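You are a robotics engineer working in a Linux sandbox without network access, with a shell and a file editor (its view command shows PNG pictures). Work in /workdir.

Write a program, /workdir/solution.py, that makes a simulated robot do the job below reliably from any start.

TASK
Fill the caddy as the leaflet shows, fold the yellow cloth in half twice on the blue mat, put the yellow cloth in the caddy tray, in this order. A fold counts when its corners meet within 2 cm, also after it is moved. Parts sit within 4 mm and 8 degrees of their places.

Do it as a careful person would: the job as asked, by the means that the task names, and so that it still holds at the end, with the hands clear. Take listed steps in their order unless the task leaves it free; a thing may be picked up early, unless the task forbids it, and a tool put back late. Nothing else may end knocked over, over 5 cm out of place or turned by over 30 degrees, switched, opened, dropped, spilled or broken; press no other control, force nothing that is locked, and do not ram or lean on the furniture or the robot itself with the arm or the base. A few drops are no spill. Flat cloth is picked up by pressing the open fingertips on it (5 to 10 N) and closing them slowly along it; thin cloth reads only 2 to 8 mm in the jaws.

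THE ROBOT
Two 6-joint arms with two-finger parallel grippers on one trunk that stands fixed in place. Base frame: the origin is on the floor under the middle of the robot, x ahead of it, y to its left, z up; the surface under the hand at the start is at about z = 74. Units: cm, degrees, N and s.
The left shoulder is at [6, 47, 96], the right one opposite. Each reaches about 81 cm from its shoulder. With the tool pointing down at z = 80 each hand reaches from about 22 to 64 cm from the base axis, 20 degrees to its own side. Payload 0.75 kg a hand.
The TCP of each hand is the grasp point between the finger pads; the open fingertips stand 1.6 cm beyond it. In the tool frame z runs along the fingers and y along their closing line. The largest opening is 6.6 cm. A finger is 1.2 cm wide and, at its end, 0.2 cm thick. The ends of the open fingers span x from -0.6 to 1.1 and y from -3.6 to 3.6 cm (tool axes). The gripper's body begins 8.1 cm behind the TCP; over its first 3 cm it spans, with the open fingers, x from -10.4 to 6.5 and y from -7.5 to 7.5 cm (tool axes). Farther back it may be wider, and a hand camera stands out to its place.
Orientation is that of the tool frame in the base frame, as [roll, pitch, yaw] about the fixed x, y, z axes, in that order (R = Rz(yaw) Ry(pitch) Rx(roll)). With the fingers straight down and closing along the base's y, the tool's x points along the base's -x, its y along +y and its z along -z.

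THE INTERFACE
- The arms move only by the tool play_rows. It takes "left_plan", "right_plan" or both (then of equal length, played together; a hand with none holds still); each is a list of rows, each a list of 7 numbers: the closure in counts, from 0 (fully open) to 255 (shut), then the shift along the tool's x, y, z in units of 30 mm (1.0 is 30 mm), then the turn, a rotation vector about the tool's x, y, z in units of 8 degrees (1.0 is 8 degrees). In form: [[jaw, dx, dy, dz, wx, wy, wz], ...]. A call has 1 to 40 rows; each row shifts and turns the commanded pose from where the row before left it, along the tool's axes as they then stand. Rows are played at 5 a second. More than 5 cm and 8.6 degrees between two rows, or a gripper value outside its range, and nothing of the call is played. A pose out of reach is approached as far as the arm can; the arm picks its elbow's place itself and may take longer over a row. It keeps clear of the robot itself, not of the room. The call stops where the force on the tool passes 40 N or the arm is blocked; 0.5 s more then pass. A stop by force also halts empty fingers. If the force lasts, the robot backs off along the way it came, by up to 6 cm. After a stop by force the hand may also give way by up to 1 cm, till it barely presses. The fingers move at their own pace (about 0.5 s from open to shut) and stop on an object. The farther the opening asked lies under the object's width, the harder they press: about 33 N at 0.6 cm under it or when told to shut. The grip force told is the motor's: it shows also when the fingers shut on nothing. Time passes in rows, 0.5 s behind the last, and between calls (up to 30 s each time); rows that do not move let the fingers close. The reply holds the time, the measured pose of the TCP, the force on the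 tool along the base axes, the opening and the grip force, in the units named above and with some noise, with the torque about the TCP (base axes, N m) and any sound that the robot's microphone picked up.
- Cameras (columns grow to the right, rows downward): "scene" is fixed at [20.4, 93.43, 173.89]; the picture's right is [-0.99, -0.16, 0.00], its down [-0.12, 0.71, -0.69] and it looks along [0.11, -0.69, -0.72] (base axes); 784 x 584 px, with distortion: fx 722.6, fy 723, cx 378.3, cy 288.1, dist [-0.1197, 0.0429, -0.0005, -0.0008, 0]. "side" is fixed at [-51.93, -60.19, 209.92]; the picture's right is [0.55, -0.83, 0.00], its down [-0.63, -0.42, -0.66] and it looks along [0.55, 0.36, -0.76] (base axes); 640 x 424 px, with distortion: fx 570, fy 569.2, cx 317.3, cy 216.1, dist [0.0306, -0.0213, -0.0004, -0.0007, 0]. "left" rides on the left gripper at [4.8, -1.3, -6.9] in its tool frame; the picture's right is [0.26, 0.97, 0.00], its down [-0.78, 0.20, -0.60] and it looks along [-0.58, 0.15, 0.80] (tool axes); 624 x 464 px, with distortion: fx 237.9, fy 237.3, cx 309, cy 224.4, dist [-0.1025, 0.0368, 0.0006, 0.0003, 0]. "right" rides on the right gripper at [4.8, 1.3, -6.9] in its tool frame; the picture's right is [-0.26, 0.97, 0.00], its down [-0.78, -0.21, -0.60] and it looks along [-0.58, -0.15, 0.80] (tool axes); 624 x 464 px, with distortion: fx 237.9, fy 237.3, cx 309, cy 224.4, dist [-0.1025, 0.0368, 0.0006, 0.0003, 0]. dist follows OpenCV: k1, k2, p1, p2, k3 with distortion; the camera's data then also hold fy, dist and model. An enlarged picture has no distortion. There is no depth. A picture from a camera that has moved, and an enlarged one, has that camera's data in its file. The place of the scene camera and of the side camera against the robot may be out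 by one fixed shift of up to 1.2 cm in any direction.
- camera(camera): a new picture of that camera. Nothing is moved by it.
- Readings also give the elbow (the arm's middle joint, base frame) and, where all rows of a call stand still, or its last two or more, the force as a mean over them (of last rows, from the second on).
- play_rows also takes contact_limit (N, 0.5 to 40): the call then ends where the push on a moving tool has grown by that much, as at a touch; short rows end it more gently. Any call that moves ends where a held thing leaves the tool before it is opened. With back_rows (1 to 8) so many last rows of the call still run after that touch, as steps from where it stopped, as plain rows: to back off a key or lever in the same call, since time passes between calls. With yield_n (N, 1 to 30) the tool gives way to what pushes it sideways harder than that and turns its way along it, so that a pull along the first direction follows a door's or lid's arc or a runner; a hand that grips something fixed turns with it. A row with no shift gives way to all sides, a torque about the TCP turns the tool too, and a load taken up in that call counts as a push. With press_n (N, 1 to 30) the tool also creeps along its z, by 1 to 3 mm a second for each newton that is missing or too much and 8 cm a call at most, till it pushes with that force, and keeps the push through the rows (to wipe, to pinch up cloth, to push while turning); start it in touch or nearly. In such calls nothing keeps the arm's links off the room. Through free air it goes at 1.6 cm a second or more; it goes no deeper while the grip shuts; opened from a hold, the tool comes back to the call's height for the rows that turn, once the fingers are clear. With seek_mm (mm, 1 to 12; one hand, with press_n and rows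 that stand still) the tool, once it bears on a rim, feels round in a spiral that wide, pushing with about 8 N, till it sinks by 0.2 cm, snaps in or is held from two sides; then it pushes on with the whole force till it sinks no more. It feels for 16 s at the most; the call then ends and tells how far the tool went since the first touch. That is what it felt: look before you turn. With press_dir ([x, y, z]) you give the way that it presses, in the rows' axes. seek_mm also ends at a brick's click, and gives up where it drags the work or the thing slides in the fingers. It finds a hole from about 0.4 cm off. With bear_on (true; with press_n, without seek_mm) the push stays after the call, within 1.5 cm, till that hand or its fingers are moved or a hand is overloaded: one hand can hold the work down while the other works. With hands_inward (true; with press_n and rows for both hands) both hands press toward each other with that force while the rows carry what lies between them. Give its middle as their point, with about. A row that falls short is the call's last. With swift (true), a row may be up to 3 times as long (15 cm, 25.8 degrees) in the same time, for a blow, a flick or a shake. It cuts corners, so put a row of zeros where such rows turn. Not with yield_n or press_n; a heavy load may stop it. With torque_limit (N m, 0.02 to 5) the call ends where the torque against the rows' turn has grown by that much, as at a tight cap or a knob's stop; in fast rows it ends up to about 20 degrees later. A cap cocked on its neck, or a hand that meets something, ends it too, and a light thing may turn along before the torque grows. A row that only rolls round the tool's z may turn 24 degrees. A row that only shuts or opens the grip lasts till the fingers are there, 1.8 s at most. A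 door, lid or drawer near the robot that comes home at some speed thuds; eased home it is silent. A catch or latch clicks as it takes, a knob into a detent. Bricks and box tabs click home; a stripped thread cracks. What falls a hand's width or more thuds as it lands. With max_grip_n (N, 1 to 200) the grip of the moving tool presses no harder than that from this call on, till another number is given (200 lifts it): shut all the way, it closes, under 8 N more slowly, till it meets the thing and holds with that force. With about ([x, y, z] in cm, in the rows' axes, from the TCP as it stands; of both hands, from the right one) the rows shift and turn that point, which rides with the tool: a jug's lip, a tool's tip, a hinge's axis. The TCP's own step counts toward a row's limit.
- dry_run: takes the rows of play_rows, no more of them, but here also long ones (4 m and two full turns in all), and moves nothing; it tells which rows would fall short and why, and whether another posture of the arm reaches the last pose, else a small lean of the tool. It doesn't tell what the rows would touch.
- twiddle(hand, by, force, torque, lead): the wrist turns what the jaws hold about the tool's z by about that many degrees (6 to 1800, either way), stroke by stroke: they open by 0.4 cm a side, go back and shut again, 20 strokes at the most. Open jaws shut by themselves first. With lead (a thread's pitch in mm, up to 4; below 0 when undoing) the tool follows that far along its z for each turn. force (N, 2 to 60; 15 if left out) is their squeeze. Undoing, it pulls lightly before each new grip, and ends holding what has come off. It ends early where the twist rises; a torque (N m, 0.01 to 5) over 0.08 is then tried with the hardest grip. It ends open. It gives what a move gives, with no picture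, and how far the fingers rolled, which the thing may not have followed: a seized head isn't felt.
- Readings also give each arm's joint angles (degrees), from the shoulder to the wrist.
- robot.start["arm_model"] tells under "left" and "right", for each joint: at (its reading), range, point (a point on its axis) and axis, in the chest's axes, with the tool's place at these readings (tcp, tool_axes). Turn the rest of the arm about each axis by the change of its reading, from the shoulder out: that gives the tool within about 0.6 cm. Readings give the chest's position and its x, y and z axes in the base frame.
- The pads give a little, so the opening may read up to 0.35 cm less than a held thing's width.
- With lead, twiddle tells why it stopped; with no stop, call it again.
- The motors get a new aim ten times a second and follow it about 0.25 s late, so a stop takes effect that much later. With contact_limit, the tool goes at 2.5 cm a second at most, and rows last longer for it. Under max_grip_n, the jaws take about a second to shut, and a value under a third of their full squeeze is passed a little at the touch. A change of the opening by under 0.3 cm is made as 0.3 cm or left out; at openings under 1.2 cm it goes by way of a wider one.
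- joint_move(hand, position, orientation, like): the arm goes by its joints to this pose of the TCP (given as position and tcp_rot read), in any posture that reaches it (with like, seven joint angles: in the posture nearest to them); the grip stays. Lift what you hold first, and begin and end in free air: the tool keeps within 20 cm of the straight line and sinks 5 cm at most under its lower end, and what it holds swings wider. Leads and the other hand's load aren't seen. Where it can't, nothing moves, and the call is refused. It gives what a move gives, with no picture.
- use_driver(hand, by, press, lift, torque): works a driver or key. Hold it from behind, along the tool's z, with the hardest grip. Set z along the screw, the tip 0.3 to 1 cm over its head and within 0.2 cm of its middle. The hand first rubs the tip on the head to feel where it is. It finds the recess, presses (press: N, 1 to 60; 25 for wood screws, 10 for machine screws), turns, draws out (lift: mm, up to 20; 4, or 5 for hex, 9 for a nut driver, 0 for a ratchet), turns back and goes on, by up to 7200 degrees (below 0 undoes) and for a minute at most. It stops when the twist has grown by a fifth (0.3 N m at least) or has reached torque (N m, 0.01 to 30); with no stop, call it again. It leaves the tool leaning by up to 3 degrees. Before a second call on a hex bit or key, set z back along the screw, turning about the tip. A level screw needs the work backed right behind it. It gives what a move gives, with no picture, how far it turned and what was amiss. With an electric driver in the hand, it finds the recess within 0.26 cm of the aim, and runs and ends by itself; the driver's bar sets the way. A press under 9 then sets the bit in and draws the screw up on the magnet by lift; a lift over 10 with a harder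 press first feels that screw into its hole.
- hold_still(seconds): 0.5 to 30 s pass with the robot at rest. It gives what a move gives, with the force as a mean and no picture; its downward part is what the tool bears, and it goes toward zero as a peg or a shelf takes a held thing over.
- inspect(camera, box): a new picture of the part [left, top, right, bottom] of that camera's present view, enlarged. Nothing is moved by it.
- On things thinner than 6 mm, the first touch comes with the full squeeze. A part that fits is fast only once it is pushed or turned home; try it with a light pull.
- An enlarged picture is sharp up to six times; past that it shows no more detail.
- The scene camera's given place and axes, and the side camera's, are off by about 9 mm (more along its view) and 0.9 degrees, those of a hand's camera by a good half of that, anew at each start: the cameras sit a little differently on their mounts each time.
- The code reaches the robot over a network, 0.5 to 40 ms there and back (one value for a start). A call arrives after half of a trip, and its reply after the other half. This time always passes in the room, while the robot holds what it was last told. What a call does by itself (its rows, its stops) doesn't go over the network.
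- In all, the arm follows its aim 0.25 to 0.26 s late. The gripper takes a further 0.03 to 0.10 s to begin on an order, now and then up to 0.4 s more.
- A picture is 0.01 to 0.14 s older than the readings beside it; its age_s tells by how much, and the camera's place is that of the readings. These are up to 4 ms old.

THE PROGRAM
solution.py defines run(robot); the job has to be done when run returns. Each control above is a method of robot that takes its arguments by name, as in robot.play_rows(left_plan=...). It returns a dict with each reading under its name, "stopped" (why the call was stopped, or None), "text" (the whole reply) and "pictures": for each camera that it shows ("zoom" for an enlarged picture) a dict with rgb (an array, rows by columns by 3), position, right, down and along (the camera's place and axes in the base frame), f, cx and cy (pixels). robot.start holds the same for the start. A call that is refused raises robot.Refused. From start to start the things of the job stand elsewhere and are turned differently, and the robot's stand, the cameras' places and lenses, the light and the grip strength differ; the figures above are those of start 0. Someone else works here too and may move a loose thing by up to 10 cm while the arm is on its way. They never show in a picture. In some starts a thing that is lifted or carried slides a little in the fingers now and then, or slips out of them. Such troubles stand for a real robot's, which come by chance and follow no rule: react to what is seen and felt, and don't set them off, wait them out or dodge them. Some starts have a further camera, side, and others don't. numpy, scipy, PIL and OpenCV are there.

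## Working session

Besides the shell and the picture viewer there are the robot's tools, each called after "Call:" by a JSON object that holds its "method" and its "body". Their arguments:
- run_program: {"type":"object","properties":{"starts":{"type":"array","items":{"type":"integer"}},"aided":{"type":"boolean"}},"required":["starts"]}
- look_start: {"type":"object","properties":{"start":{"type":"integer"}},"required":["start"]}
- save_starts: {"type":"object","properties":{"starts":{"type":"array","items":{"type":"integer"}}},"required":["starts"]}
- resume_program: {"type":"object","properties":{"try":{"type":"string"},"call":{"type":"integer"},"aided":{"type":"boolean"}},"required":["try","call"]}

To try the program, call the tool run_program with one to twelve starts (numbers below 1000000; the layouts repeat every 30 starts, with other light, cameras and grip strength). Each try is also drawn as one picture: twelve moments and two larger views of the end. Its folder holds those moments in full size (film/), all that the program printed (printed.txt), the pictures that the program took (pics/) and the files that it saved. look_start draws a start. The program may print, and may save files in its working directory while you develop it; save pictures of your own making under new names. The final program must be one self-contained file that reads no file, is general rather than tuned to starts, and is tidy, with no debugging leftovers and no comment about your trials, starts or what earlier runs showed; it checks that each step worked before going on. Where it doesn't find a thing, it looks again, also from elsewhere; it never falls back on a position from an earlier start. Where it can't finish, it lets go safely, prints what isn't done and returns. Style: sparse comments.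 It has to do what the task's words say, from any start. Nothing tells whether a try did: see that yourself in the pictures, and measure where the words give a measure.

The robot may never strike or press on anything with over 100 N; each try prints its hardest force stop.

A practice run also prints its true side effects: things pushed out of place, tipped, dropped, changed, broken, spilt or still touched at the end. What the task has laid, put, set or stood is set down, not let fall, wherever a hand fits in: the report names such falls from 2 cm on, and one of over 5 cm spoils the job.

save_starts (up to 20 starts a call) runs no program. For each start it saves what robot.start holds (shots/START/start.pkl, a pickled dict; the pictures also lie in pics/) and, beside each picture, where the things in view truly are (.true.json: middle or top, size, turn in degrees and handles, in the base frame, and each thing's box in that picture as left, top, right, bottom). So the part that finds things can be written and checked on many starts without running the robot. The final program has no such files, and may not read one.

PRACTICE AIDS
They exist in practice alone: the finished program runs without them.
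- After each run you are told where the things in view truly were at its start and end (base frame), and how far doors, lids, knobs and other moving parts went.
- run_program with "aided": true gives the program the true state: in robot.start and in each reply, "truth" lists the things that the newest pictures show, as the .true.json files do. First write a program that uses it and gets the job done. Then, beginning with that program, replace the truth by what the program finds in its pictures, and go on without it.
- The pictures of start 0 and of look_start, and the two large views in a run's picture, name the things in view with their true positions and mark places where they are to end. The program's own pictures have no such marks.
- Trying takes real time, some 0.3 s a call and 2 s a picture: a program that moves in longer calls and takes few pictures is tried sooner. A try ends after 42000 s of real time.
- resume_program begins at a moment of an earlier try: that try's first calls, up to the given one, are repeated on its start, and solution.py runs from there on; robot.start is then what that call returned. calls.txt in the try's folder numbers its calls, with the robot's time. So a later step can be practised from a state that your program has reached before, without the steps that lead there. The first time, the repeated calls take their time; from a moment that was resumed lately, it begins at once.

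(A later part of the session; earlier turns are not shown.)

```bash
cd /workdir && ls . src dev runs && wc -l src/* && cat src/p1_core.py
```

```text
.:
__pycache__
dev
pics
runs
shots
solution.py
src
start0
view

dev:
cov.py
e1.py
e2.py
e3.py
fric.py
hook.py
it.py
kin.py
kin2.py
lib0.py
meas1.py
mk.sh
mont.py
off.py
plans.py
res.py
trk.py
truth.py
x1.py
x2.py
x3.py
x4.py

runs:
003_start2
004_start2
005_start0
005_start2
005_start3
005_start5
006_start0
006_start3
006_start9
007_start0
007_start3
007_start9
008_start0
008_start12
008_start20
008_start28
008_start29
008_start4
009_start28
010_start0
011_start12
012_start7
013_start0
013_start4
013_start5
013_start9

src:
p1_core.py
p2_view.py
p3_survey.py
p4_items.py
p5_caddy.py
  288 src/p1_core.py
  107 src/p2_view.py
  253 src/p3_survey.py
   58 src/p4_items.py
  185 src/p5_caddy.py
  891 total
"""Fill the caddy, fold the yellow cloth twice on the mat and lay it in the caddy's tray.

Lengths are in cm and angles in degrees. A tool pose is [x, y, z, lean_x, lean_y, spin]:
the fingers point down, are spun about the vertical and then lean toward (lean_x, lean_y).
"""
from collections import namedtuple

import cv2
import numpy as np
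from scipy import ndimage
from scipy.spatial.transform import Rotation

TABLE = 74.0
MAT_TOP = TABLE + 0.15
MAT_SIZE = np.array([40.0, 37.0])
MAT_COLOUR = np.float32([74, 104, 135])
CADDY_SIZE = np.array([24.0, 26.8])
WALL_TOP = TABLE + 2.2
RIM = TABLE + 3.0
FLOOR = TABLE + 0.4
WELL_ROW = 10.4

# In the leaflet's order. Each is a round body with a cap; well is its place along the caddy's row.
Item = namedtuple("Item", "name colour label width shoulder cap cap_width height well")
ITEMS = (
    Item("air duster", "red", "red", 4.4, 9.6, "red", 1.4, 11.8, -8.6),
    Item("putty pot", "green", "green", 3.8, 5.6, "green", 3.8, 5.6, -3.2),
    Item("screen spray", "teal", "teal", 3.2, 7.8, "white", 1.7, 10.6, 1.6),
    Item("swab tube", "white", "dark", 2.7, 8.1, "white", 2.7, 8.1, 5.9),
    Item("keyboard brush", "orange", "orange", 2.2, 5.4, "dark", 1.8, 7.7, 9.7),
)


class Trouble(Exception):
    """A step did not work."""


# ---------------------------------------------------------------- geometry

def norm(v):
    return np.linalg.norm(v, axis=-1)


def unit(v):
    return np.asarray(v) / np.maximum(norm(v), 1e-9)[..., None]


def heading(angle):
    return np.stack([np.cos(np.radians(angle)), np.sin(np.radians(angle))], -1)


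def bearing(v):
    return np.degrees(np.arctan2(v[..., 1], v[..., 0]))


def left_of(v):
    return np.stack([-v[..., 1], v[..., 0]], -1)


def wrap(angle, period=360):
    return (angle + period / 2) % period - period / 2


def at_height(xy, z):
    xy = np.asarray(xy, float)[..., :2]
    return np.concatenate([xy, np.broadcast_to(np.asarray(z)[..., None], xy[..., :1].shape)], -1)


def placed(place, points):
    """Points of a thing that stands at place = [x, y, yaw], in the base frame."""
    points = np.array(points, float)
    ex = heading(place[2])
    points[..., :2] = place[:2] + points[..., :1] * ex + points[..., 1:2] * left_of(ex)
    return points


def rot(vector):
    return Rotation.from_rotvec(np.radians(vector)).as_matrix()


def frame(position, axes):
    out = np.zeros(np.shape(axes)[:-2] + (4, 4))
    out[..., :3, :3], out[..., :3, 3], out[..., 3, 3] = axes, position, 1
    return out


def pose(xy, z, spin, lean=(0, 0)):
    return np.array([xy[0], xy[1], z, lean[0], lean[1], spin], float)


def shifted(tool, xy=(0, 0), z=0):
    return tool + [xy[0], xy[1], z, 0, 0, 0]


def pose_frame(tool):
    return frame(tool[:3], rot([tool[4], -tool[3], 0]) @ rot([0, 0, tool[5]]) @ np.diag([-1, 1, -1]))


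def frame_pose(matrix):
    along = matrix[:3, 2]
    lean = unit(along[:2]) * np.degrees(np.arctan2(norm(along[:2]), -along[2]))
    spin = bearing(-rot([-lean[1], lean[0], 0]) @ matrix[:3, 0])
    return np.r_[matrix[:3, 3], lean, spin]


def robust_fit(misfit, start, mean, spread, noise, rounds=6):
    """Gauss-Newton with a Gaussian prior and Cauchy weights. Gives the fit and its covariance."""
    x = np.array(start, float)
    prior = 1 / np.asarray(spread, float) ** 2
    for _ in range(rounds):
        r = misfit(x)
        slope = np.stack([(misfit(x + 1e-3 * e) - r) / 1e-3 for e in np.eye(len(x))], 1)
        step = np.zeros(len(x))
        for _ in range(4):
            left = r + slope @ step
            scale = 2 * max(noise, np.median(np.abs(left)))
            weight = 1 / (1 + (left / scale) ** 2) / noise ** 2
            normal = slope.T @ (weight[:, None] * slope) + np.diag(prior)
            step = -np.linalg.solve(normal, slope.T @ (weight * r) + prior * (x - mean))
        x += step
        if np.abs(slope @ step).max() < 0.1 * noise:
            break
    return x, np.linalg.inv(normal)


# ---------------------------------------------------------------- arms

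class Arm:
    """One arm. Its poses are true ones: the readings corrected by the fitted errors."""

    UPPER, CRANK, FORE, HAND = 30.585, 11.227, 30.0, 19.98
    OPEN = 6.6
    FRICTION = np.array([0.15, 1.0, 0.4, 0.2, 0.25, 0.15])
    # joint zeros, shift and tilt of the base, shift and turn of the camera
    ERROR_SPREAD = np.array([1, 1, 1, 3, 3, 3, .5, .5, .15, .3, .3, .6, .6, .6, .4, .4, .4])

    def __init__(self, robot, name):
        self.robot, self.name = robot, name
        self.side = 1 if name == "left" else -1
        self.shoulder = np.array([6.0, 47.0 * self.side, 96.0])
        self.error = np.zeros(len(self.ERROR_SPREAD))
        self.balance = np.ones(3, np.float32)
        self.lead = np.zeros(6)
        self.note(robot.start)
        self.opening = self.OPEN if self.grip < 5 else 0.0

    def note(self, reply):
        def read(key):
            return np.array(reply[f"{self.name}_{key}"], float)
        self.joints = np.delete(read("joint angles"), 2)
        self.joints[[0, 3, 5]] *= -self.side
        self.reading = frame(read("position"),
                             Rotation.from_euler("xyz", read("tcp_rot"), degrees=True).as_matrix())
        self.gap, self.grip, self.force = read("finger_gap"), read("grasp_force"), read("force")

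    def chain(self, joints):
        waist, upper, elbow, twist, pitch, roll = np.moveaxis(np.radians(joints), -1, 0)
        bent, fore = upper + np.radians(self.CRANK), upper + elbow
        out = self.UPPER * np.sin(bent) + self.FORE * np.sin(fore)
        up = self.UPPER * np.cos(bent) + self.FORE * np.cos(fore)
        axes = (Rotation.from_euler("ZY", np.stack([waist, fore], -1))
                * Rotation.from_euler("ZYZ", np.stack([twist, pitch, roll], -1))).as_matrix()
        wrist = self.shoulder + np.stack([out * np.cos(waist), out * np.sin(waist), up], -1)
        return frame(wrist + self.HAND * axes[..., 2], axes)

    def base(self, error):
        tilt = rot([error[9], error[10], 0])
        return frame(self.shoulder + error[6:9] - tilt @ self.shoulder, tilt)

    def corrected(self, joints, reading, error):
        return (self.base(error) @ self.chain(joints + error[:6])
                @ np.linalg.inv(self.chain(joints)) @ reading)

    def camera(self, joints, reading, error):
        return self.corrected(joints, reading, error) @ frame(error[11:14], rot(error[14:]))

    @property
    def tool(self):
        return self.corrected(self.joints, self.reading, self.error)

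    @property
    def pose(self):
        return self.unwound(frame_pose(self.tool))

    def outward(self, point):
        return unit(np.asarray(point)[..., :2] - self.shoulder[:2])

    def unwound(self, tool):
        ahead = bearing(self.outward(tool))
        return np.r_[tool[:5], ahead + wrap(tool[5] - ahead)]

    def stretch(self, tool):
        """How far the wrist is from the shoulder in this pose."""
        target = np.linalg.inv(self.base(self.error)) @ pose_frame(tool)
        return norm(target[:3, 3] - self.HAND * target[:3, 2] - self.shoulder)

    def joints_for(self, tool):
        target = np.linalg.inv(self.base(self.error)) @ pose_frame(tool)
        wrist = target[:3, 3] - self.HAND * target[:3, 2] - self.shoulder
        a, b, c = self.UPPER, self.FORE, min(norm(wrist), self.UPPER + self.FORE - 0.02)
        waist = bearing(wrist)
        upper = np.degrees(np.arctan2(norm(wrist[:2]), wrist[2])
                           - np.arccos((a * a + c * c - b * b) / (2 * a * c))) - self.CRANK
        elbow = np.degrees(np.arccos((c * c - a * a - b * b) / (2 * a * b))) + self.CRANK
        hand = rot([0, -upper - elbow, 0]) @ rot([0, 0, -waist]) @ target[:3, :3]
        twist = wrap(bearing(hand[:, 2]), 180)
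        hand = rot([0, 0, -twist]) @ hand
        pitch, roll = np.degrees(np.arctan2([hand[0, 2], hand[1, 0]], [hand[2, 2], hand[1, 1]]))
        return np.array([waist, upper, elbow, twist, pitch, roll]) - self.error[:6]

    def reaches(self, tool, stretch=59.0):
        joints = self.joints_for(tool)
        return (22 < self.stretch(tool) < stretch and 12 < joints[4] < 120
                and abs(joints[3]) < 80 and abs(joints[5]) < 165)

    def line(self, *stops, step=4.0, turn=7.0):
        """Evenly spaced poses from the present one through the stops."""
        path = [self.pose]
        for stop in stops:
            way = self.unwound(stop) - path[-1]
            count = int(max(norm(way[:3]) / step, norm(way[3:]) / turn) + 0.999)
            path += list(np.linspace(path[-1], path[-1] + way, count + 1)[1:])
        return path[1:] or path

    def aims(self, path):
        """Joint aims for a path, each running ahead by what the joint's friction holds back."""
        joints = [self.joints_for(tool) for tool in [self.pose, *path]]
        aims = [joints[0] + self.lead]
        for before, after in zip(joints, joints[1:]):
            self.lead = np.clip(self.lead + 3 * (after - before), -self.FRICTION, self.FRICTION)
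            aims.append(after + self.lead)
        return np.array(aims)

    def row(self, step=(0, 0, 0, 0, 0, 0)):
        return [float(np.clip(255 * (1 - self.opening / self.OPEN), 0, 255)), *map(float, step)]

    def play(self, rows, **options):
        reply = self.robot.play_rows(**{f"{self.name}_plan": rows}, **options)
        self.note(reply)
        return reply

    def move(self, *stops, step=4.0, turn=7.0, **options):
        return follow({self: self.line(*stops, step=step, turn=turn)}, **options)

    def settle(self, tool, within=0.12, tries=8, point=(0, 0, 0), height=None):
        """Correct until the given point of the tool is where this pose would have it."""
        for _ in range(tries):
            off = ((self.tool - pose_frame(tool)) @ [*point, 1])[:3]
            if norm(off[:2]) < within and abs(off[2]) < (height or 2 * within):
                return True
            self.move(tool, wait=1)
        return False

    def press(self, rows, force, **options):
        down = [float(part) for part in -self.tool[2, :3]]
        return self.play(rows, press_n=force, press_dir=down, **options)

    def jaws(self, opening, rows=1, wait=2, **options):
        plan = []
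        for self.opening in np.linspace(self.opening, opening, rows + 1)[1:]:
            plan.append(self.row())
        return self.play(plan + [self.row()] * wait, **options)


def steps_between(frames):
    local = np.linalg.inv(frames[:-1]) @ frames[1:]
    turns = Rotation.from_matrix(local[:, :3, :3]).as_rotvec(degrees=True)
    return np.c_[local[:, :3, 3] / 3, turns / 8]


def follow(paths, wait=0, **options):
    """Move one or both arms along paths of equal length. Gives why it stopped, or None."""
    aims = {arm: arm.aims(path) for arm, path in paths.items()}
    steps = np.array([steps_between(arm.chain(aim)) for arm, aim in aims.items()])
    parts = np.maximum(norm(steps[..., :3]) / 1.6, norm(steps[..., 3:]) / 1.0).max(0).astype(int) + 1
    plans = {}
    for arm, aim in aims.items():
        fine = [aim[:1]] + [np.linspace(a, b, n + 1)[1:] for a, b, n in zip(aim, aim[1:], parts)]
        rows = [arm.row(step) for step in steps_between(arm.chain(np.concatenate(fine)))]
        plans[f"{arm.name}_plan"] = rows + [arm.row()] * wait
    for first in range(0, parts.sum() + wait, 40):
        reply = arm.robot.play_rows(**{k: rows[first:first + 40] for k, rows in plans.items()}, **options)
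        for arm in paths:
            arm.note(reply)
        if reply["stopped"]:
            return reply["stopped"]
    return None
```

```bash
cd /workdir && cat src/p2_view.py src/p3_survey.py
```

```text
# ---------------------------------------------------------------- pictures

def sample(image, pixels):
    flat = np.asarray(pixels, np.float32).reshape(-1, 2)
    padded = np.resize(flat, (len(flat) // 1024 + 1, 1024, 2))
    values = cv2.remap(np.asarray(image, np.float32), padded, None, cv2.INTER_LINEAR)
    values = values.reshape((-1,) + image.shape[2:])[:len(flat)]
    return values.reshape(np.shape(pixels)[:-1] + image.shape[2:])


def disc(radius):
    y, x = np.mgrid[-int(radius):int(radius) + 1, -int(radius):int(radius) + 1]
    return (np.hypot(x, y) <= radius).astype(np.uint8)


def grid(centre, half, cell):
    ticks = np.arange(-round(half / cell), round(half / cell) + 1) * cell
    return np.stack(np.meshgrid(centre[0] + ticks, centre[1] + ticks), -1)


class View:
    """A picture from a hand's camera."""

    def __init__(self, arm, picture):
        self.arm, self.joints = arm, arm.joints
        axes = Rotation.from_matrix(np.transpose([picture[k] for k in ("right", "down", "along")]))
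        self.reading = frame(picture["position"], axes.as_matrix())
        self.mount = np.linalg.inv(arm.reading) @ self.reading
        self.focal = np.array([picture["f"], picture.get("fy", picture["f"])])
        self.centre = np.array([picture["cx"], picture["cy"]])
        self.dist = np.array(picture.get("dist", np.zeros(5)), float)
        self.raw = cv2.GaussianBlur(np.asarray(picture["rgb"], np.float32), (0, 0), 0.7)
        self.size = np.array(self.raw.shape[1::-1])
        self.masks = {}

    @property
    def rgb(self):
        return self.raw * self.arm.balance

    @property
    def frame(self):
        return self.arm.camera(self.joints, self.reading, self.arm.error)

    def project(self, points, camera=None):
        camera = self.frame if camera is None else camera
        local = (points - camera[:3, 3]) @ camera[:3, :3]
        x, y = np.moveaxis(np.clip(local[..., :2] / np.maximum(local[..., 2:], 0.01), -4, 4), -1, 0)
        k1, k2, p1, p2 = self.dist[:4]
        r = x * x + y * y
        gain = 1 + k1 * r + k2 * r * r + 2 * (p1 * y + p2 * x)
        return np.stack([x * gain + p2 * r, y * gain + p1 * r], -1) * self.focal + self.centre

    def rays(self, pixels):
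        """Undistorted directions in the camera's axes, with z = 1."""
        seen = (np.asarray(pixels, float) - self.centre) / self.focal
        rays = at_height(seen, 1.0)
        for _ in range(12):
            rays[..., :2] += 0.8 * (seen - (self.project(rays, np.eye(4)) - self.centre) / self.focal)
        return rays

    def on_level(self, pixels, z):
        camera = self.frame
        rays = self.rays(pixels) @ camera[:3, :3].T
        return (camera[:3, 3] + rays * (z - camera[2, 3]) / rays[..., 2:])[..., :2]

    def shows(self, pixels, margin=2):
        return ((pixels >= margin) & (pixels <= self.size - 1 - margin)).all(-1)

    def mask(self, colour):
        key = colour, *self.arm.balance
        if key not in self.masks:
            self.masks[key] = self.classify(colour)
        return self.masks[key]

    def classify(self, colour):
        r, g, b = np.moveaxis(np.log(self.rgb + 8), -1, 0)
        red, blue, light = r - g, b - g, self.rgb.max(-1)
        grey = (np.abs(red - 0.08) < 0.25) & (np.abs(blue + 0.03) < 0.27)
        return {
            "blue": lambda: (blue - red > 0.4) & (red < -0.15) & (blue > 0.12),
            "wood": lambda: (red > 0.12) & (red < 0.6) & (blue < -0.1) & (red + blue > -0.35),
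            "yellow": lambda: (red > -0.05) & (red < 0.55) & (red + blue < -0.5),
            "red": lambda: (red > 0.6) & (blue > -0.35),
            "green": lambda: (red < -0.12) & (blue < -0.3),
            "teal": lambda: (red < -0.35) & (np.abs(blue) < 0.25),
            "orange": lambda: (red > 0.42) & (blue < -0.48),
            "white": lambda: grey & (light > 150),
            "dark": lambda: grey & (light < 125),
        }[colour]()

    def tint(self, colour):
        return self.rgb @ np.float32({
            "red": (1, -0.5, -0.5), "green": (-0.6, 1.3, -0.7), "teal": (-1, 0.5, 0.5),
            "white": (0.2, 0.2, 0.2), "orange": (0.8, 0, -0.8)}[colour])


def look(arm):
    return View(arm, arm.robot.camera(camera=arm.name)["pictures"][arm.name])


def facing(point, distance, spin, lean=(0, 0)):
    """The pose from which the hand's camera sees the point clear of the fingers."""
    tool = pose(point, point[2], spin, lean)
    tool[:3] -= pose_frame(tool)[:3, :3] @ [4.8 - 0.2 * distance, 0, distance - 6.9]
    return tool


# ---------------------------------------------------------------- mat, caddy and calibration

Marks = namedtuple("Marks", "view thing points rays normals")


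def find_rectangle(views, colour, size, yaws):
    """Rough place of the rectangle of this size that has this colour inside and wood around it."""
    votes = [(view, 1.0 * view.mask(colour) - view.mask("wood")) for view in views]
    best = size.prod() / 3, None
    for yaw in yaws:
        spots = placed(np.array([50, 0, yaw]), grid((0, 0), 75, 1.0))
        vote = np.clip(sum(sample(m, v.project(at_height(spots, TABLE))) for v, m in votes), -1, 1)
        inner, outer = (cv2.boxFilter(vote, -1, tuple(int(s) + band for s in size), normalize=False)
                        for band in (0, 6))
        score = 2 * inner - outer
        if score.max() > best[0]:
            best = score.max(), np.r_[spots.reshape(-1, 2)[score.argmax()], yaw]
    return best[1]


def border(size):
    """Points round a rectangle, with their outward directions."""
    corners = size / 2 * [[-1, -1], [1, -1], [1, 1], [-1, 1]]
    sides = [np.linspace(a, b, 42)[1:-1] for a, b in zip(corners, np.roll(corners, -1, 0))]
    return np.concatenate(sides), np.repeat([-90, 0, 90, 180], 40)


def edge_marks(view, thing, colour, place, points, outward, span):
    """Where the colour gives way to wood, sought within span pixels of these points."""
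    outward, expected = heading(place[2] + outward), placed(place, points)
    pixels = view.project(expected)
    normals = unit(left_of(view.project(expected + 0.01 * at_height(left_of(outward), 0)) - pixels))
    steps = np.arange(-span - 5, span + 5.1, 0.5)
    lines = pixels[:, None] + steps[:, None] * normals[:, None]
    inside, wood = (np.roll(ndimage.uniform_filter1d(sample(view.mask(name), lines), 5), shift, 1)
                    for name, shift in ((colour, 7), ("wood", -7)))
    between = (inside * wood > 0.9) & (np.abs(steps) <= span)
    rise = np.maximum(np.gradient(sample(view.tint("orange"), lines), axis=1), 1e-3)
    peak = steps[(rise * between).argmax(1)]
    offset = np.average(steps + 0 * rise, 1, rise ** 2 * (np.abs(steps - peak[:, None]) <= 2.5))
    found = between.any(1)
    return Marks(view, thing, points[found], view.rays(pixels + offset[:, None] * normals)[found], normals[found])


def mat_marks(view, mat, span):
    points, outward = border(MAT_SIZE)
    return edge_marks(view, "mat", "blue", mat, at_height(points, MAT_TOP), outward, span)


def wall_marks(view, caddy, span):
    points, outward = border(CADDY_SIZE)
    faces_camera = ((view.frame[:2, 3] - placed(caddy, points)) * heading(caddy[2] + outward)).sum(1) > 0
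    heights = np.where(faces_camera, TABLE, np.where(points[:, 1] > WELL_ROW - 3, RIM, WALL_TOP))
    return edge_marks(view, "caddy", "dark", caddy, at_height(points, heights), outward, span)


def ring(item, count=16):
    return at_height([item.well, WELL_ROW] + (item.width / 2 + 0.3) * heading(np.arange(count) * 360 / count), RIM)


def find_caddy(view):
    """Rough place of the caddy from the row of coloured rims round its wells, or None."""
    cell = 0.2
    spots = grid(view.on_level(view.size * [0.5, 0.25], RIM), 36, cell)
    pixels, answers = view.project(at_height(spots, RIM)), []
    for item in ITEMS:
        tint = sample(view.tint(item.colour), pixels)
        offsets = np.round((ring(item)[:, :2] - [item.well, WELL_ROW]) / cell).astype(int)
        around = np.sort([np.roll(tint, -o[::-1], (0, 1)) for o in offsets], 0)[3]
        answer = np.clip((around - cv2.dilate(tint, disc(item.width / 4 / cell)) - 4) / 20, 0, 1)
        answers.append(cv2.GaussianBlur(cv2.dilate(answer, disc(3)), (0, 0), 1.5))
    best = 2.3, None
    for yaw in np.arange(-180, 0, 1.5):
        offsets = placed(np.array([0, 0, yaw]), [[item.well, 0] for item in ITEMS]) / cell
        score = sum(np.roll(a, -np.round(o[::-1]).astype(int), (0, 1)) for a, o in zip(answers, offsets))
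        if score.max() > best[0]:
            best = score.max(), np.r_[spots.reshape(-1, 2)[score.argmax()] - WELL_ROW * heading(yaw + 90), yaw]
    if best[1] is None or len(rim_marks(view, best[1], 12).points) < 2 * 4:
        return None
    return best[1]


def rim_marks(view, caddy, span, items=ITEMS):
    """Middles of the rims that show whole, sought within span pixels of where they are expected."""
    points, found = [], []
    shifts = grid((0, 0), span, span / 24).reshape(-1, 1, 2)
    for item in items:
        outline = view.project(placed(caddy, ring(item, 24)))
        if not view.shows(outline).all() or np.linalg.eigvalsh(np.cov(outline.T))[0] < 6:
            continue
        tint = view.tint(item.colour)
        hole = sample(tint, 0.4 * outline + 0.6 * outline.mean(0) + shifts).mean(1, keepdims=True)
        contrast = sample(tint, outline + shifts) - hole
        score = np.sqrt(np.maximum(contrast, 0)).mean(1)
        best = contrast[score.argmax()]
        if best.min() > max(6, 0.3 * np.median(best)):
            shift = np.average(shifts[:, 0], 0, np.maximum(score - 0.9 * score.max(), 0))
            if np.abs(shift).max() < 0.85 * span:
                points.append([item.well, WELL_ROW, RIM])
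                found.append(view.project(placed(caddy, points[-1])) + shift)
    points, found = np.reshape(points, (-1, 3)), np.reshape(found, (-1, 2))
    return Marks(view, "caddy", points.repeat(2, 0), view.rays(found).repeat(2, 0),
                 np.tile(2.5 * np.eye(2), (len(points), 1)))


def mark_misfit(points, cameras, rays, normals):
    """Distance of the marks from where they were seen, in units of about a pixel."""
    local = np.einsum("ni,nij->nj", points - cameras[:, :3, 3], cameras[:, :3, :3])
    return 240 * ((local[:, :2] / local[:, 2:] - rays[:, :2]) * normals).sum(1)


def track_caddy(view, caddy):
    """The caddy's place, measured anew near the given one, or None."""
    camera = view.frame
    for span in (12, 4):
        marks = wall_marks(view, caddy, span), rim_marks(view, caddy, span)
        points, rays, normals = (np.concatenate(part) for part in list(zip(*marks))[2:])
        if len(points) < 25:
            return None

        def misfit(place):
            return mark_misfit(placed(place, points), camera[None].repeat(len(points), 0), rays, normals)

        caddy, covariance = robust_fit(misfit, caddy, caddy, (1, 1, 3), 0.4)
    return caddy if np.median(np.abs(misfit(caddy))) < 1 and np.trace(covariance) < 0.1 else None


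class Survey:
    """Fits the places of mat and caddy together with the errors of both arms and their cameras."""

    # distance, spin, lean outward, lean sideways
    STANCES = ((42, 0, 0, 0), (34, 65, -5, 0), (28, 60, 25, 25), (28, -25, 15, 30), (40, 0, 50, 0),
               (28, 25, 15, -30), (28, -60, 25, -25), (34, -65, -5, 0), (26, 0, -15, 0), (26, 0, 30, 0))

    def __init__(self, arms):
        self.arms, self.views, self.marks = arms, [], []
        self.mat = self.caddy = None

    def tour(self, arm, sights):
        for index, (distance, spin, out, aside) in enumerate(self.STANCES):
            sight = sights()[index % len(sights())]
            ahead = arm.outward(sight)
            stance = facing(at_height(sight, TABLE), distance, bearing(ahead) + spin,
                            out * ahead + aside * left_of(ahead))
            stance[2] = max(stance[2], CLEAR)
            arm.move(within_reach(arm, stance), wait=1)
            self.add(look(arm))
        blues = [sample(m.view.raw, m.view.project(m.rays, np.eye(4)) - 5 * m.normals)
                 for m in self.marks if m.view.arm is arm and m.thing == "mat" and len(m.points)]
        if not blues:
            raise Trouble(f"the {arm.name} camera does not see the mat")
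        arm.balance = MAT_COLOUR / np.median(np.concatenate(blues), 0)

    def add(self, view):
        self.views.append(view)
        self.marks.append(mat_marks(view, self.mat, 35))
        self.fit()
        if self.caddy is None:
            self.caddy = find_caddy(view)
        if self.caddy is not None:
            self.marks.append(rim_marks(view, self.caddy, 14))
            self.fit()

    def refine(self):
        self.marks = [mat_marks(view, self.mat, 4) for view in self.views]
        if self.caddy is not None:
            self.marks += [find(view, self.caddy, 5) for view in self.views for find in (rim_marks, wall_marks)]
        return self.fit()

    def fit(self):
        groups = []
        for number, arm in enumerate(self.arms):
            for thing in ("mat", "caddy"):
                marks = [m for m in self.marks if m.view.arm is arm and m.thing == thing and len(m.points)]
                if marks:
                    groups.append((number, thing, np.array([m.view.joints for m in marks]),
                                   np.array([m.view.reading for m in marks]),
                                   np.repeat(range(len(marks)), [len(m.points) for m in marks]),
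                                   *(np.concatenate(part) for part in list(zip(*marks))[2:])))
        if not groups:
            return np.inf

        def misfit(x):
            places, errors = {"mat": x[:3], "caddy": x[3:6]}, x[6:].reshape(2, -1)
            return np.concatenate([
                mark_misfit(placed(places[thing], points),
                            self.arms[number].camera(joints, readings, errors[number])[index], rays, normals)
                for number, thing, joints, readings, index, points, rays, normals in groups])

        places = np.r_[self.mat, np.zeros(3) if self.caddy is None else self.caddy]
        errors = np.concatenate([arm.error for arm in self.arms])
        x, self.cov = robust_fit(misfit, np.r_[places, errors], np.r_[places, 0 * errors],
                          np.r_[[10] * 6, Arm.ERROR_SPREAD, Arm.ERROR_SPREAD], 0.4)
        self.mat, self.caddy = x[:3], None if self.caddy is None else x[3:6]
        for arm, error in zip(self.arms, x[6:].reshape(2, -1)):
            arm.error = error
        return np.median(np.abs(misfit(x)))


CLEAR = TABLE + 19


def within_reach(arm, tool):
    """The pose, drawn toward the shoulder or pushed from it as far as the arm needs."""
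    options = (shifted(tool, way * size * arm.outward(tool)) for size in range(60) for way in (-1, 1))
    return next((option for option in options if arm.reaches(option, 57)), tool)


def raised(tool, z):
    return shifted(tool, z=max(z - tool[2], 0))


def travel(arm, tool):
    """Go there over the top of everything on the table."""
    if arm.move(raised(arm.pose, CLEAR), raised(tool, CLEAR), tool, wait=1):
        raise Trouble(f"the {arm.name} arm was stopped on its way")


def park(arm):
    rest = pose((30, 48 * arm.side), 106, 0)
    if norm(arm.pose[:3] - rest[:3]) > 4:
        travel(arm, rest)


def survey_table(robot, left, right):
    survey = Survey((left, right))
    views = [View(arm, robot.start["pictures"][arm.name]) for arm in (left, right)]
    park(right)
    for y in (22, 42, 2):
        left.move(pose((36, y), 112, 0), wait=1)
        views.append(look(left))
        survey.mat = find_rectangle(views, "blue", MAT_SIZE, range(-180, 0, 3))
        if survey.mat is not None:
            break
    else:
        raise Trouble("the blue mat was not found")
    survey.add(views[-1])

    def near_mat(*spots):
        return list(placed(np.r_[survey.mat[:2], wrap(survey.mat[2], 90)], spots))

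    def wells():
        return [] if survey.caddy is None else [placed(survey.caddy, [0, WELL_ROW])]

    survey.tour(left, lambda: near_mat((0, -12), (-12, 12), (-12, -14), (10, -18), (10, 12)))
    park(left)
    survey.tour(right, lambda: near_mat((0, -26), (-14, -24)) + wells())
    survey.refine()
    if survey.refine() > 1 or survey.caddy is None:
        raise Trouble("the mat and the caddy could not be measured")
    return survey
```

```bash
cd /workdir && cat src/p4_items.py src/p5_caddy.py; cat dev/hook.py dev/mk.sh dev/x4.py dev/off.py
```

```text
# ---------------------------------------------------------------- finding the items

def item_evidence(view, item, spots):
    """For each spot, how well the picture shows the item standing there, from 0 to 1."""
    camera = view.frame
    near = unit(camera[:2, 3] - spots[..., :2])
    aside = left_of(near)

    def around(image, radius, angles, z):
        offsets = radius * heading(np.array(angles))
        return sample(image, view.project(
            np.array([spots + at_height(a * near + b * aside, z) for a, b in offsets]), camera))

    def stands_out(inner, angles, z):
        return np.clip(norm(around(shades, body + 0.7, angles, z) - inner) / 1.2 - 0.7, 0, 1).mean(0)

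    body, waist, shades = item.width / 2, 0.52 * item.shoulder, np.sqrt(view.rgb)
    top = around(view.mask(item.cap), item.cap_width / 4, (0, 90, 180, 270), item.height).mean(0)
    top *= stands_out(around(shades, 0, (0,), item.height), range(80, 281, 40), item.height) ** 1.5
    label = np.sqrt(np.mean([around(view.mask(item.label), body, (-40, 0, 40), waist + dz)
                             for dz in (-0.6, 0.6)], (0, 1)))
    label *= stands_out(around(shades, body, (-40, 0, 40), waist).mean(0), (-90, 90), waist)
    ground = around(view.mask("wood") | view.mask("blue"), body + 1.2, (-100, -50, 0, 50, 100), 0).mean(0)
    from_above = norm(camera[:2, 3] - spots[:, :2]) < 0.2 * (camera[2, 3] - spots[:, 2])
    return (top * np.maximum(label, 0.7 * from_above)
            * np.where(spots[:, 2] > TABLE, 1, np.clip(0.35 + 1.5 * ground, 0, 1)))


def outline_contrast(view, item, spots):
    """For each spot, how sharply the colour changes across the outline of the item standing there."""
    camera = view.frame
    offset = camera[:3, 3] - spots.mean(0)
    near = bearing(offset)
    body, cap = item.width / 2, item.cap_width / 2
    flank = np.degrees(np.arccos(min(body / norm(offset[:2]), 1)))
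    marks = [(body, near + side * flank, z) for side in (-1, 1) for z in np.linspace(0.4, 1, 7) * item.shoulder]
    marks += [(r, near + a, z) for r, z in ((cap, item.height), (body, item.shoulder))
              for a in np.linspace(flank, 360 - flank, 14)]
    radius, angle, z = np.transpose(marks)
    inner, outer = (sample(np.sqrt(view.rgb), view.project(
        spots[:, None] + at_height((radius[:, None] + gap) * heading(angle), z), camera))
        for gap in np.array([-1, 1]) * norm(offset) / 200)
    shown = (inner.min(-1) > 0) & (outer.min(-1) > 0)
    return np.sqrt(norm(inner - outer))[:, shown.all(0)].sum(1)


def find_item(views, item, near, span, foot=TABLE):
    """Where the item stands upright within span of near, or None."""
    spots = at_height(grid(near, span, 0.4).reshape(-1, 2), foot)
    evidence = np.array([item_evidence(view, item, spots) for view in views])
    best = (evidence ** 2).sum(0).argmax()
    witnesses = [view for view, e in zip(views, evidence[:, best]) if e > 0.35]
    if len(witnesses) < min(2, (len(views) + 1) // 2):
        return None
    spots = at_height(grid(spots[best], 0.9, 0.05).reshape(-1, 2), foot)
    return spots[sum(outline_contrast(view, item, spots) for view in witnesses).argmax(), :2]


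# ---------------------------------------------------------------- filling the caddy

def block(*spans):
    ticks = [np.linspace(low, high, int((high - low) / 1.7) + 2) for low, high in spans]
    return np.stack(np.meshgrid(*ticks), -1).reshape(-1, 3)


HAND_BODY = np.concatenate([block((-1.9, 2.4), (-7.5, 7.5), (-9.8, -7)), block((3, 6.7), (-2.4, 2.4), (-9.3, -7)),
                            block((-3.6, 2.5), (-3, 3), (-22, -10)), block((-10.6, -4), (-2.4, 2.4), (-14, -9.7))])


def hand_points(opening):
    fingers = [(x * min(0.6 + 0.42 * d, 2.8), side * (opening / 2 + y * np.clip(0.55 * d - 0.2, 0.2, 2.5)), 1.6 - d)
               for d in np.arange(0, 8.5, 0.9) for x in (-1, 0, 1) for y in (0, 1) for side in (-1, 1)]
    return np.concatenate([fingers, HAND_BODY])


def holding(point, yaw, tilt):
    """The pose that has the point between its fingertips, with a level closing line."""
    return shifted(pose(point, point[2], yaw, tilt * heading(yaw)), -0.4 * np.sin(np.radians(tilt)) * heading(yaw))


def backed(tool, distance):
    return np.r_[tool[:3] - distance * pose_frame(tool)[:3, 2], tool[3:]]


def grip_height(item):
    return max(4.6, item.shoulder - 1.8)


Grasp = namedtuple("Grasp", "arm tilt take put room")


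class Filling:
    def __init__(self, survey):
        self.left, self.right = survey.arms
        self.caddy = survey.caddy
        self.spots, self.seated = {}, []
        for item in ITEMS:
            spot = find_item(survey.views, item, self.caddy, 42)
            if spot is not None:
                self.spots[item] = at_height(spot, TABLE)

    def well(self, item):
        return placed(self.caddy, [item.well, WELL_ROW, FLOOR])

    def room(self, arm, tool, hand, item):
        """Least distance from these points of the hand, and from the forearm, to all but the item."""
        matrix = pose_frame(tool)
        wrist = backed(tool, arm.HAND)[:3]
        forearm = wrist - at_height(np.outer(range(0, 25, 3), arm.outward(wrist)), 4)
        points = np.concatenate([hand @ matrix[:3, :3].T + matrix[:3, 3], forearm])
        xy, z = points[:, :2], points[:, 2]
        local = placed(np.array([0, 0, -self.caddy[2]]), xy - self.caddy[:2])
        outside = (np.abs(local) - CADDY_SIZE / 2).max(1)
        gaps = [z - TABLE, np.maximum(xy[:, 0] - 18.5, z - 83),
                np.maximum(np.abs(outside + 0.25) - 0.25, z - WALL_TOP),
                np.max([outside, WELL_ROW - 3 - local[:, 1], z - RIM], 0) + 0.7]
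        for other, spot in self.spots.items():
            if other is not item:
                gaps += [np.maximum(norm(xy - spot[:2]) - width / 2, z - spot[2] - top)
                         for width, top in ((other.width, other.shoulder), (other.cap_width, other.height))]
        return np.min(gaps)

    def best_yaw(self, arm, item, foot, tilt, spare, wanted):
        hand, best = hand_points(min(item.width + spare, arm.OPEN)), (-9, None)
        for turn in sorted(range(-140, 141, 10), key=abs):
            tool = holding(foot + [0, 0, grip_height(item)], bearing(arm.outward(foot)) + turn, tilt)
            path = tool, backed(tool, 3), backed(tool, 6), backed(tool, 10)
            if arm.reaches(tool, 59.8) and arm.reaches(path[-1], 59.8):
                room = min(wanted, *(self.room(arm, p, hand, item) for p in path)) - abs(turn) / 600
                best = max(best, (room, tool[5]), key=lambda option: option[0])
        return best

    def plan(self, item, source, target):
        options = []
        for arm in (self.right, self.left):
            for tilt in range(0, 69, 4):
                put_room, put = self.best_yaw(arm, item, target, tilt, 0.5, 0.9)
                if put is not None:
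                    take_room, take = self.best_yaw(arm, item, source, tilt, 2.0, 1.5)
                    if take is not None:
                        options.append(Grasp(arm, tilt, take, put, min(put_room, 0.6 * take_room)))
        return max(options, key=lambda grasp: grasp.room - grasp.tilt / 200, default=None)

    def overview(self, arm, point, distance=36, turn=0):
        park(self.left if arm is self.right else self.right)
        ahead = arm.outward(point)
        stances = [facing(at_height(point, TABLE + 3), distance, bearing(ahead) + turn, tilt * ahead)
                   for tilt in range(10, 51, 5)]
        travel(arm, next((s for s in stances if arm.reaches(s, 57)), within_reach(arm, stances[0])))
        view = look(arm)
        caddy = track_caddy(view, self.caddy)
        if caddy is not None:
            self.caddy = caddy
        return view

    def pick(self, item, grasp):
        arm, spot = grasp.arm, self.spots[item]
        park(self.left if arm is self.right else self.right)
        arm.opening = arm.OPEN
        tool = holding(spot + [0, 0, grip_height(item)], grasp.take, grasp.tilt)
        travel(arm, backed(tool, 10))
        seen = find_item([look(arm)], item, spot, 1.2, spot[2])
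        if seen is None:
            raise Trouble(f"the {item.name} is no longer where it stood")
        if norm(seen - spot[:2]) > 0.7:
            tool, spot = shifted(tool, seen - spot[:2]), at_height(seen, spot[2])
        arm.opening = min(item.width + 2.0, arm.OPEN)
        arm.move(backed(tool, 7), backed(tool, 1), step=2.5, wait=1)
        arm.settle(tool, 0.15, 5, height=0.2)
        foot = (np.linalg.inv(arm.tool) @ [*spot, 1])[:3] * [1, 0, 1]
        arm.jaws(item.width - 0.2, rows=5, wait=1)
        arm.jaws(0)
        note_('grip', arm.gap, arm.grip, seen - spot[:2], foot); LOG['ev'].append((NCALL[0], item.name, foot, arm.tool))
        if abs(arm.gap - item.width) > 0.6:
            raise Trouble(f"the {item.name} was not gripped")
        return foot

    def carry(self, item, grasp, foot, target):
        arm = grasp.arm
        tool = holding(target, grasp.put, grasp.tilt)
        tool[:3] = target - pose_frame(tool)[:3, :3] @ foot
        rim = at_height(item.width / 2 * heading(np.arange(0, 360, 45)), 0) @ arm.tool[:3, :3] + foot
        hand = np.concatenate([hand_points(item.width), rim])
        for lift in range(6, 16):
            top = arm.pose[2] + lift
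            stops = raised(arm.pose, top), arm.unwound(raised(tool, top))
            if all(self.room(arm, p, hand, item) > 2 for p in np.linspace(*stops, 30)):
                break
        arm.move(*stops, shifted(tool, z=1), step=2.5, wait=1)
        return tool

    def seat(self, item, grasp, foot):
        """Dip the tipped item's low edge into the well, draw it against the wall and right it."""
        arm, well, ahead = grasp.arm, self.well(item), heading(grasp.put)
        self.carry(item, grasp, foot, at_height(well, RIM + 1))

        def footed(forward, aside, z, tip):
            tool = holding(well, grasp.put, grasp.tilt + tip)
            tool[:3] = at_height(well[:2] + forward * ahead + aside * left_of(ahead), RIM + z)
            tool[:3] -= pose_frame(tool)[:3, :3] @ foot
            return tool

        def depth():
            return RIM - (arm.tool @ [*foot, 1])[2]

        def rep(tag):
            d = (arm.tool @ [*foot, 1])[:3] - well; note_(tag, np.array([d[:2] @ ahead, d[:2] @ left_of(ahead), d[2] - 2.6]), arm.gap, arm.force); look(arm)
        for aside, sweep in ((0, 0.25), (0.2, 0.5), (-0.2, 0.5)):
            arm.settle(footed(sweep + 0.1, aside, 0.9, 9), 0.12, 5, foot, 0.3)
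            rep('hover')
            arm.move(footed(sweep, aside, -0.5, 9), footed(0, aside + 0.1, -0.7, 9),
                     footed(-sweep, aside - 0.1, -0.9, 9), footed(-sweep / 2, aside, -1.7, 0),
                     step=0.15, turn=1.5, wait=1)
            rep('dipped')
            if depth() > 0.7:
                break
        arm.move(shifted(arm.pose, z=depth() - 3.0), step=0.4, wait=1)
        rep('down')
        arm.jaws(item.width + 0.5, rows=2)
        arm.move(backed(arm.pose, 10), step=2.5)
        arm.opening = arm.OPEN

    def fill(self):
        for item in ITEMS:
            views = [self.overview(self.right, self.spots[item], 30, turn) for turn in (35, -35)]
            for other in ITEMS[ITEMS.index(item):]:
                seen = find_item(views, other, self.spots[other], 12)
                if seen is not None:
                    if other is item or norm(seen - self.spots[other][:2]) > .4: note_('again', other.name, seen - self.spots[other][:2])
                    self.spots[other] = at_height(seen, TABLE)
            grasp = self.plan(item, self.spots[item], self.well(item))
            note_(item.name, grasp and (grasp.arm.name, np.array(grasp[1:])))
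            if grasp is None or grasp.room < -0.35:
                continue
            foot = self.pick(item, grasp)
            self.seat(item, grasp, foot)
            old = self.caddy
            view = self.overview(grasp.arm, placed(self.caddy, [0, 5]))
            self.spots[item] = self.well(item)
            seen = find_item([view], item, self.well(item), 1.2, FLOOR)
            note_('done', self.caddy - old, None if seen is None else seen - self.well(item)[:2], TRUTH[item.name]['foot_top_z'], TRUTH[item.name]['tilt'])


import pickle, time
np.set_printoptions(precision=2, suppress=True, linewidth=200)
LOG = dict(views=[], ev=[]); T0 = time.time(); TRUTH = {}; LAST = {}; NCALL = [0]; NOW = [0]
def note_(*a):
    with open('log.txt', 'a') as f: print('[%d %.0f]' % (NCALL[0], NOW[0]), *a, file=f)
def dump(): pickle.dump(LOG, open('log.pkl', 'wb'))
class Spy:
    def __init__(s, robot):
        s.r = robot; s.start = robot.start; s.Refused = robot.Refused; s.take(robot.start)
        LOG['start'] = {k: v for k, v in robot.start.items() if k != 'pictures'}
    def take(s, r):
        LAST.update({a: b for a, b in r.items() if a.startswith(('left_', 'right_'))})
        NOW[0] = r.get('time', NOW[0]) or 0
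        for t in r.get('truth') or []: TRUTH[t['name']] = dict(t, at=NCALL[0])
    def __getattr__(s, k):
        def f(**kw):
            r = getattr(s.r, k)(**kw); NCALL[0] += 1; s.take(r)
            if r.get('stopped'): note_('STOP', k, r['stopped'])
            for name, pic in (r.get('pictures') or {}).items():
                LOG['views'].append(dict(call=NCALL[0], cam=kw.get('camera'), pic={a: b for a, b in pic.items() if a != 'rgb'},
                    reply=dict(LAST, truth=r.get('truth'))))
            return r
        return f
#!/bin/sh
# dev/mk.sh experiment.py : solution.py = sources (without the final run) + hook + experiment
cd /workdir; cat $(ls src/p*.py | grep -v p9_) dev/hook.py "$@" > solution.py; python3 -m py_compile solution.py
def run(robot):
    robot = Spy(robot); L, R = Arm(robot, 'left'), Arm(robot, 'right')
    try:
        s = survey_table(robot, L, R)
        LOG['state'] = dict(L=L.error, R=R.error, mat=s.mat, caddy=s.caddy, bal=(L.balance, R.balance))
        F = Filling(s); F.fill(); LOG['state']['caddy_end'] = F.caddy
        park(L); park(R); print('t', NOW[0], round(time.time() - T0))
    except Trouble as e: print(e)
    finally: dump()
import sys, glob, pickle, os
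sys.path.insert(0,'/workdir/dev')
exec(''.join(open(f).read() for f in sorted(glob.glob('/workdir/src/p*.py'))))
from mont import mont
import truth as TR
np.set_printoptions(precision=2,suppress=True,linewidth=200)
class Rb: pass
def load(run, state=True):
    run = sorted(glob.glob('/workdir/runs/'+run))[-1]
    D=pickle.load(open(run+'/log.pkl','rb')); rb=Rb(); rb.start=D['start']
    arms={n:Arm(rb,n) for n in ('left','right')}
    if state and 'state' in D: arms['left'].error=D['state']['L']; arms['right'].error=D['state']['R']
    if state and 'bal' in D.get('state',{}): arms['left'].balance,arms['right'].balance=D['state']['bal']
    fs=[f for f in sorted(glob.glob(run+'/pics/*.png')) if '/000_' not in f]
    def view(i):
        l=D['views'][i]; a=arms[l['cam']]; a.note(l['reply'])
        v=View(a,dict(l['pic'],rgb=cv2.imread(fs[i])[...,::-1].copy())); v.call=l['call']; v.truth={t['name']:t for t in l['reply'].get('truth') or []}; v.tool=a.tool; v.log=l; v.file=fs[i]
        return v
    D.update(arms=arms,view=view,n=len(D['views']),files=fs,run=run)
    return D
def bgr(v): return cv2.imread(v.file)
def dots(im,px,col=(0,0,255),r=1,k=1):
    for p in np.reshape(px,(-1,2)):
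        if np.abs(p).max()<5000: cv2.circle(im,(int((p[0]*k+(k-1)/2)*16),int((p[1]*k+(k-1)/2)*16)),int(r*16),col,-1,cv2.LINE_AA,4)
```

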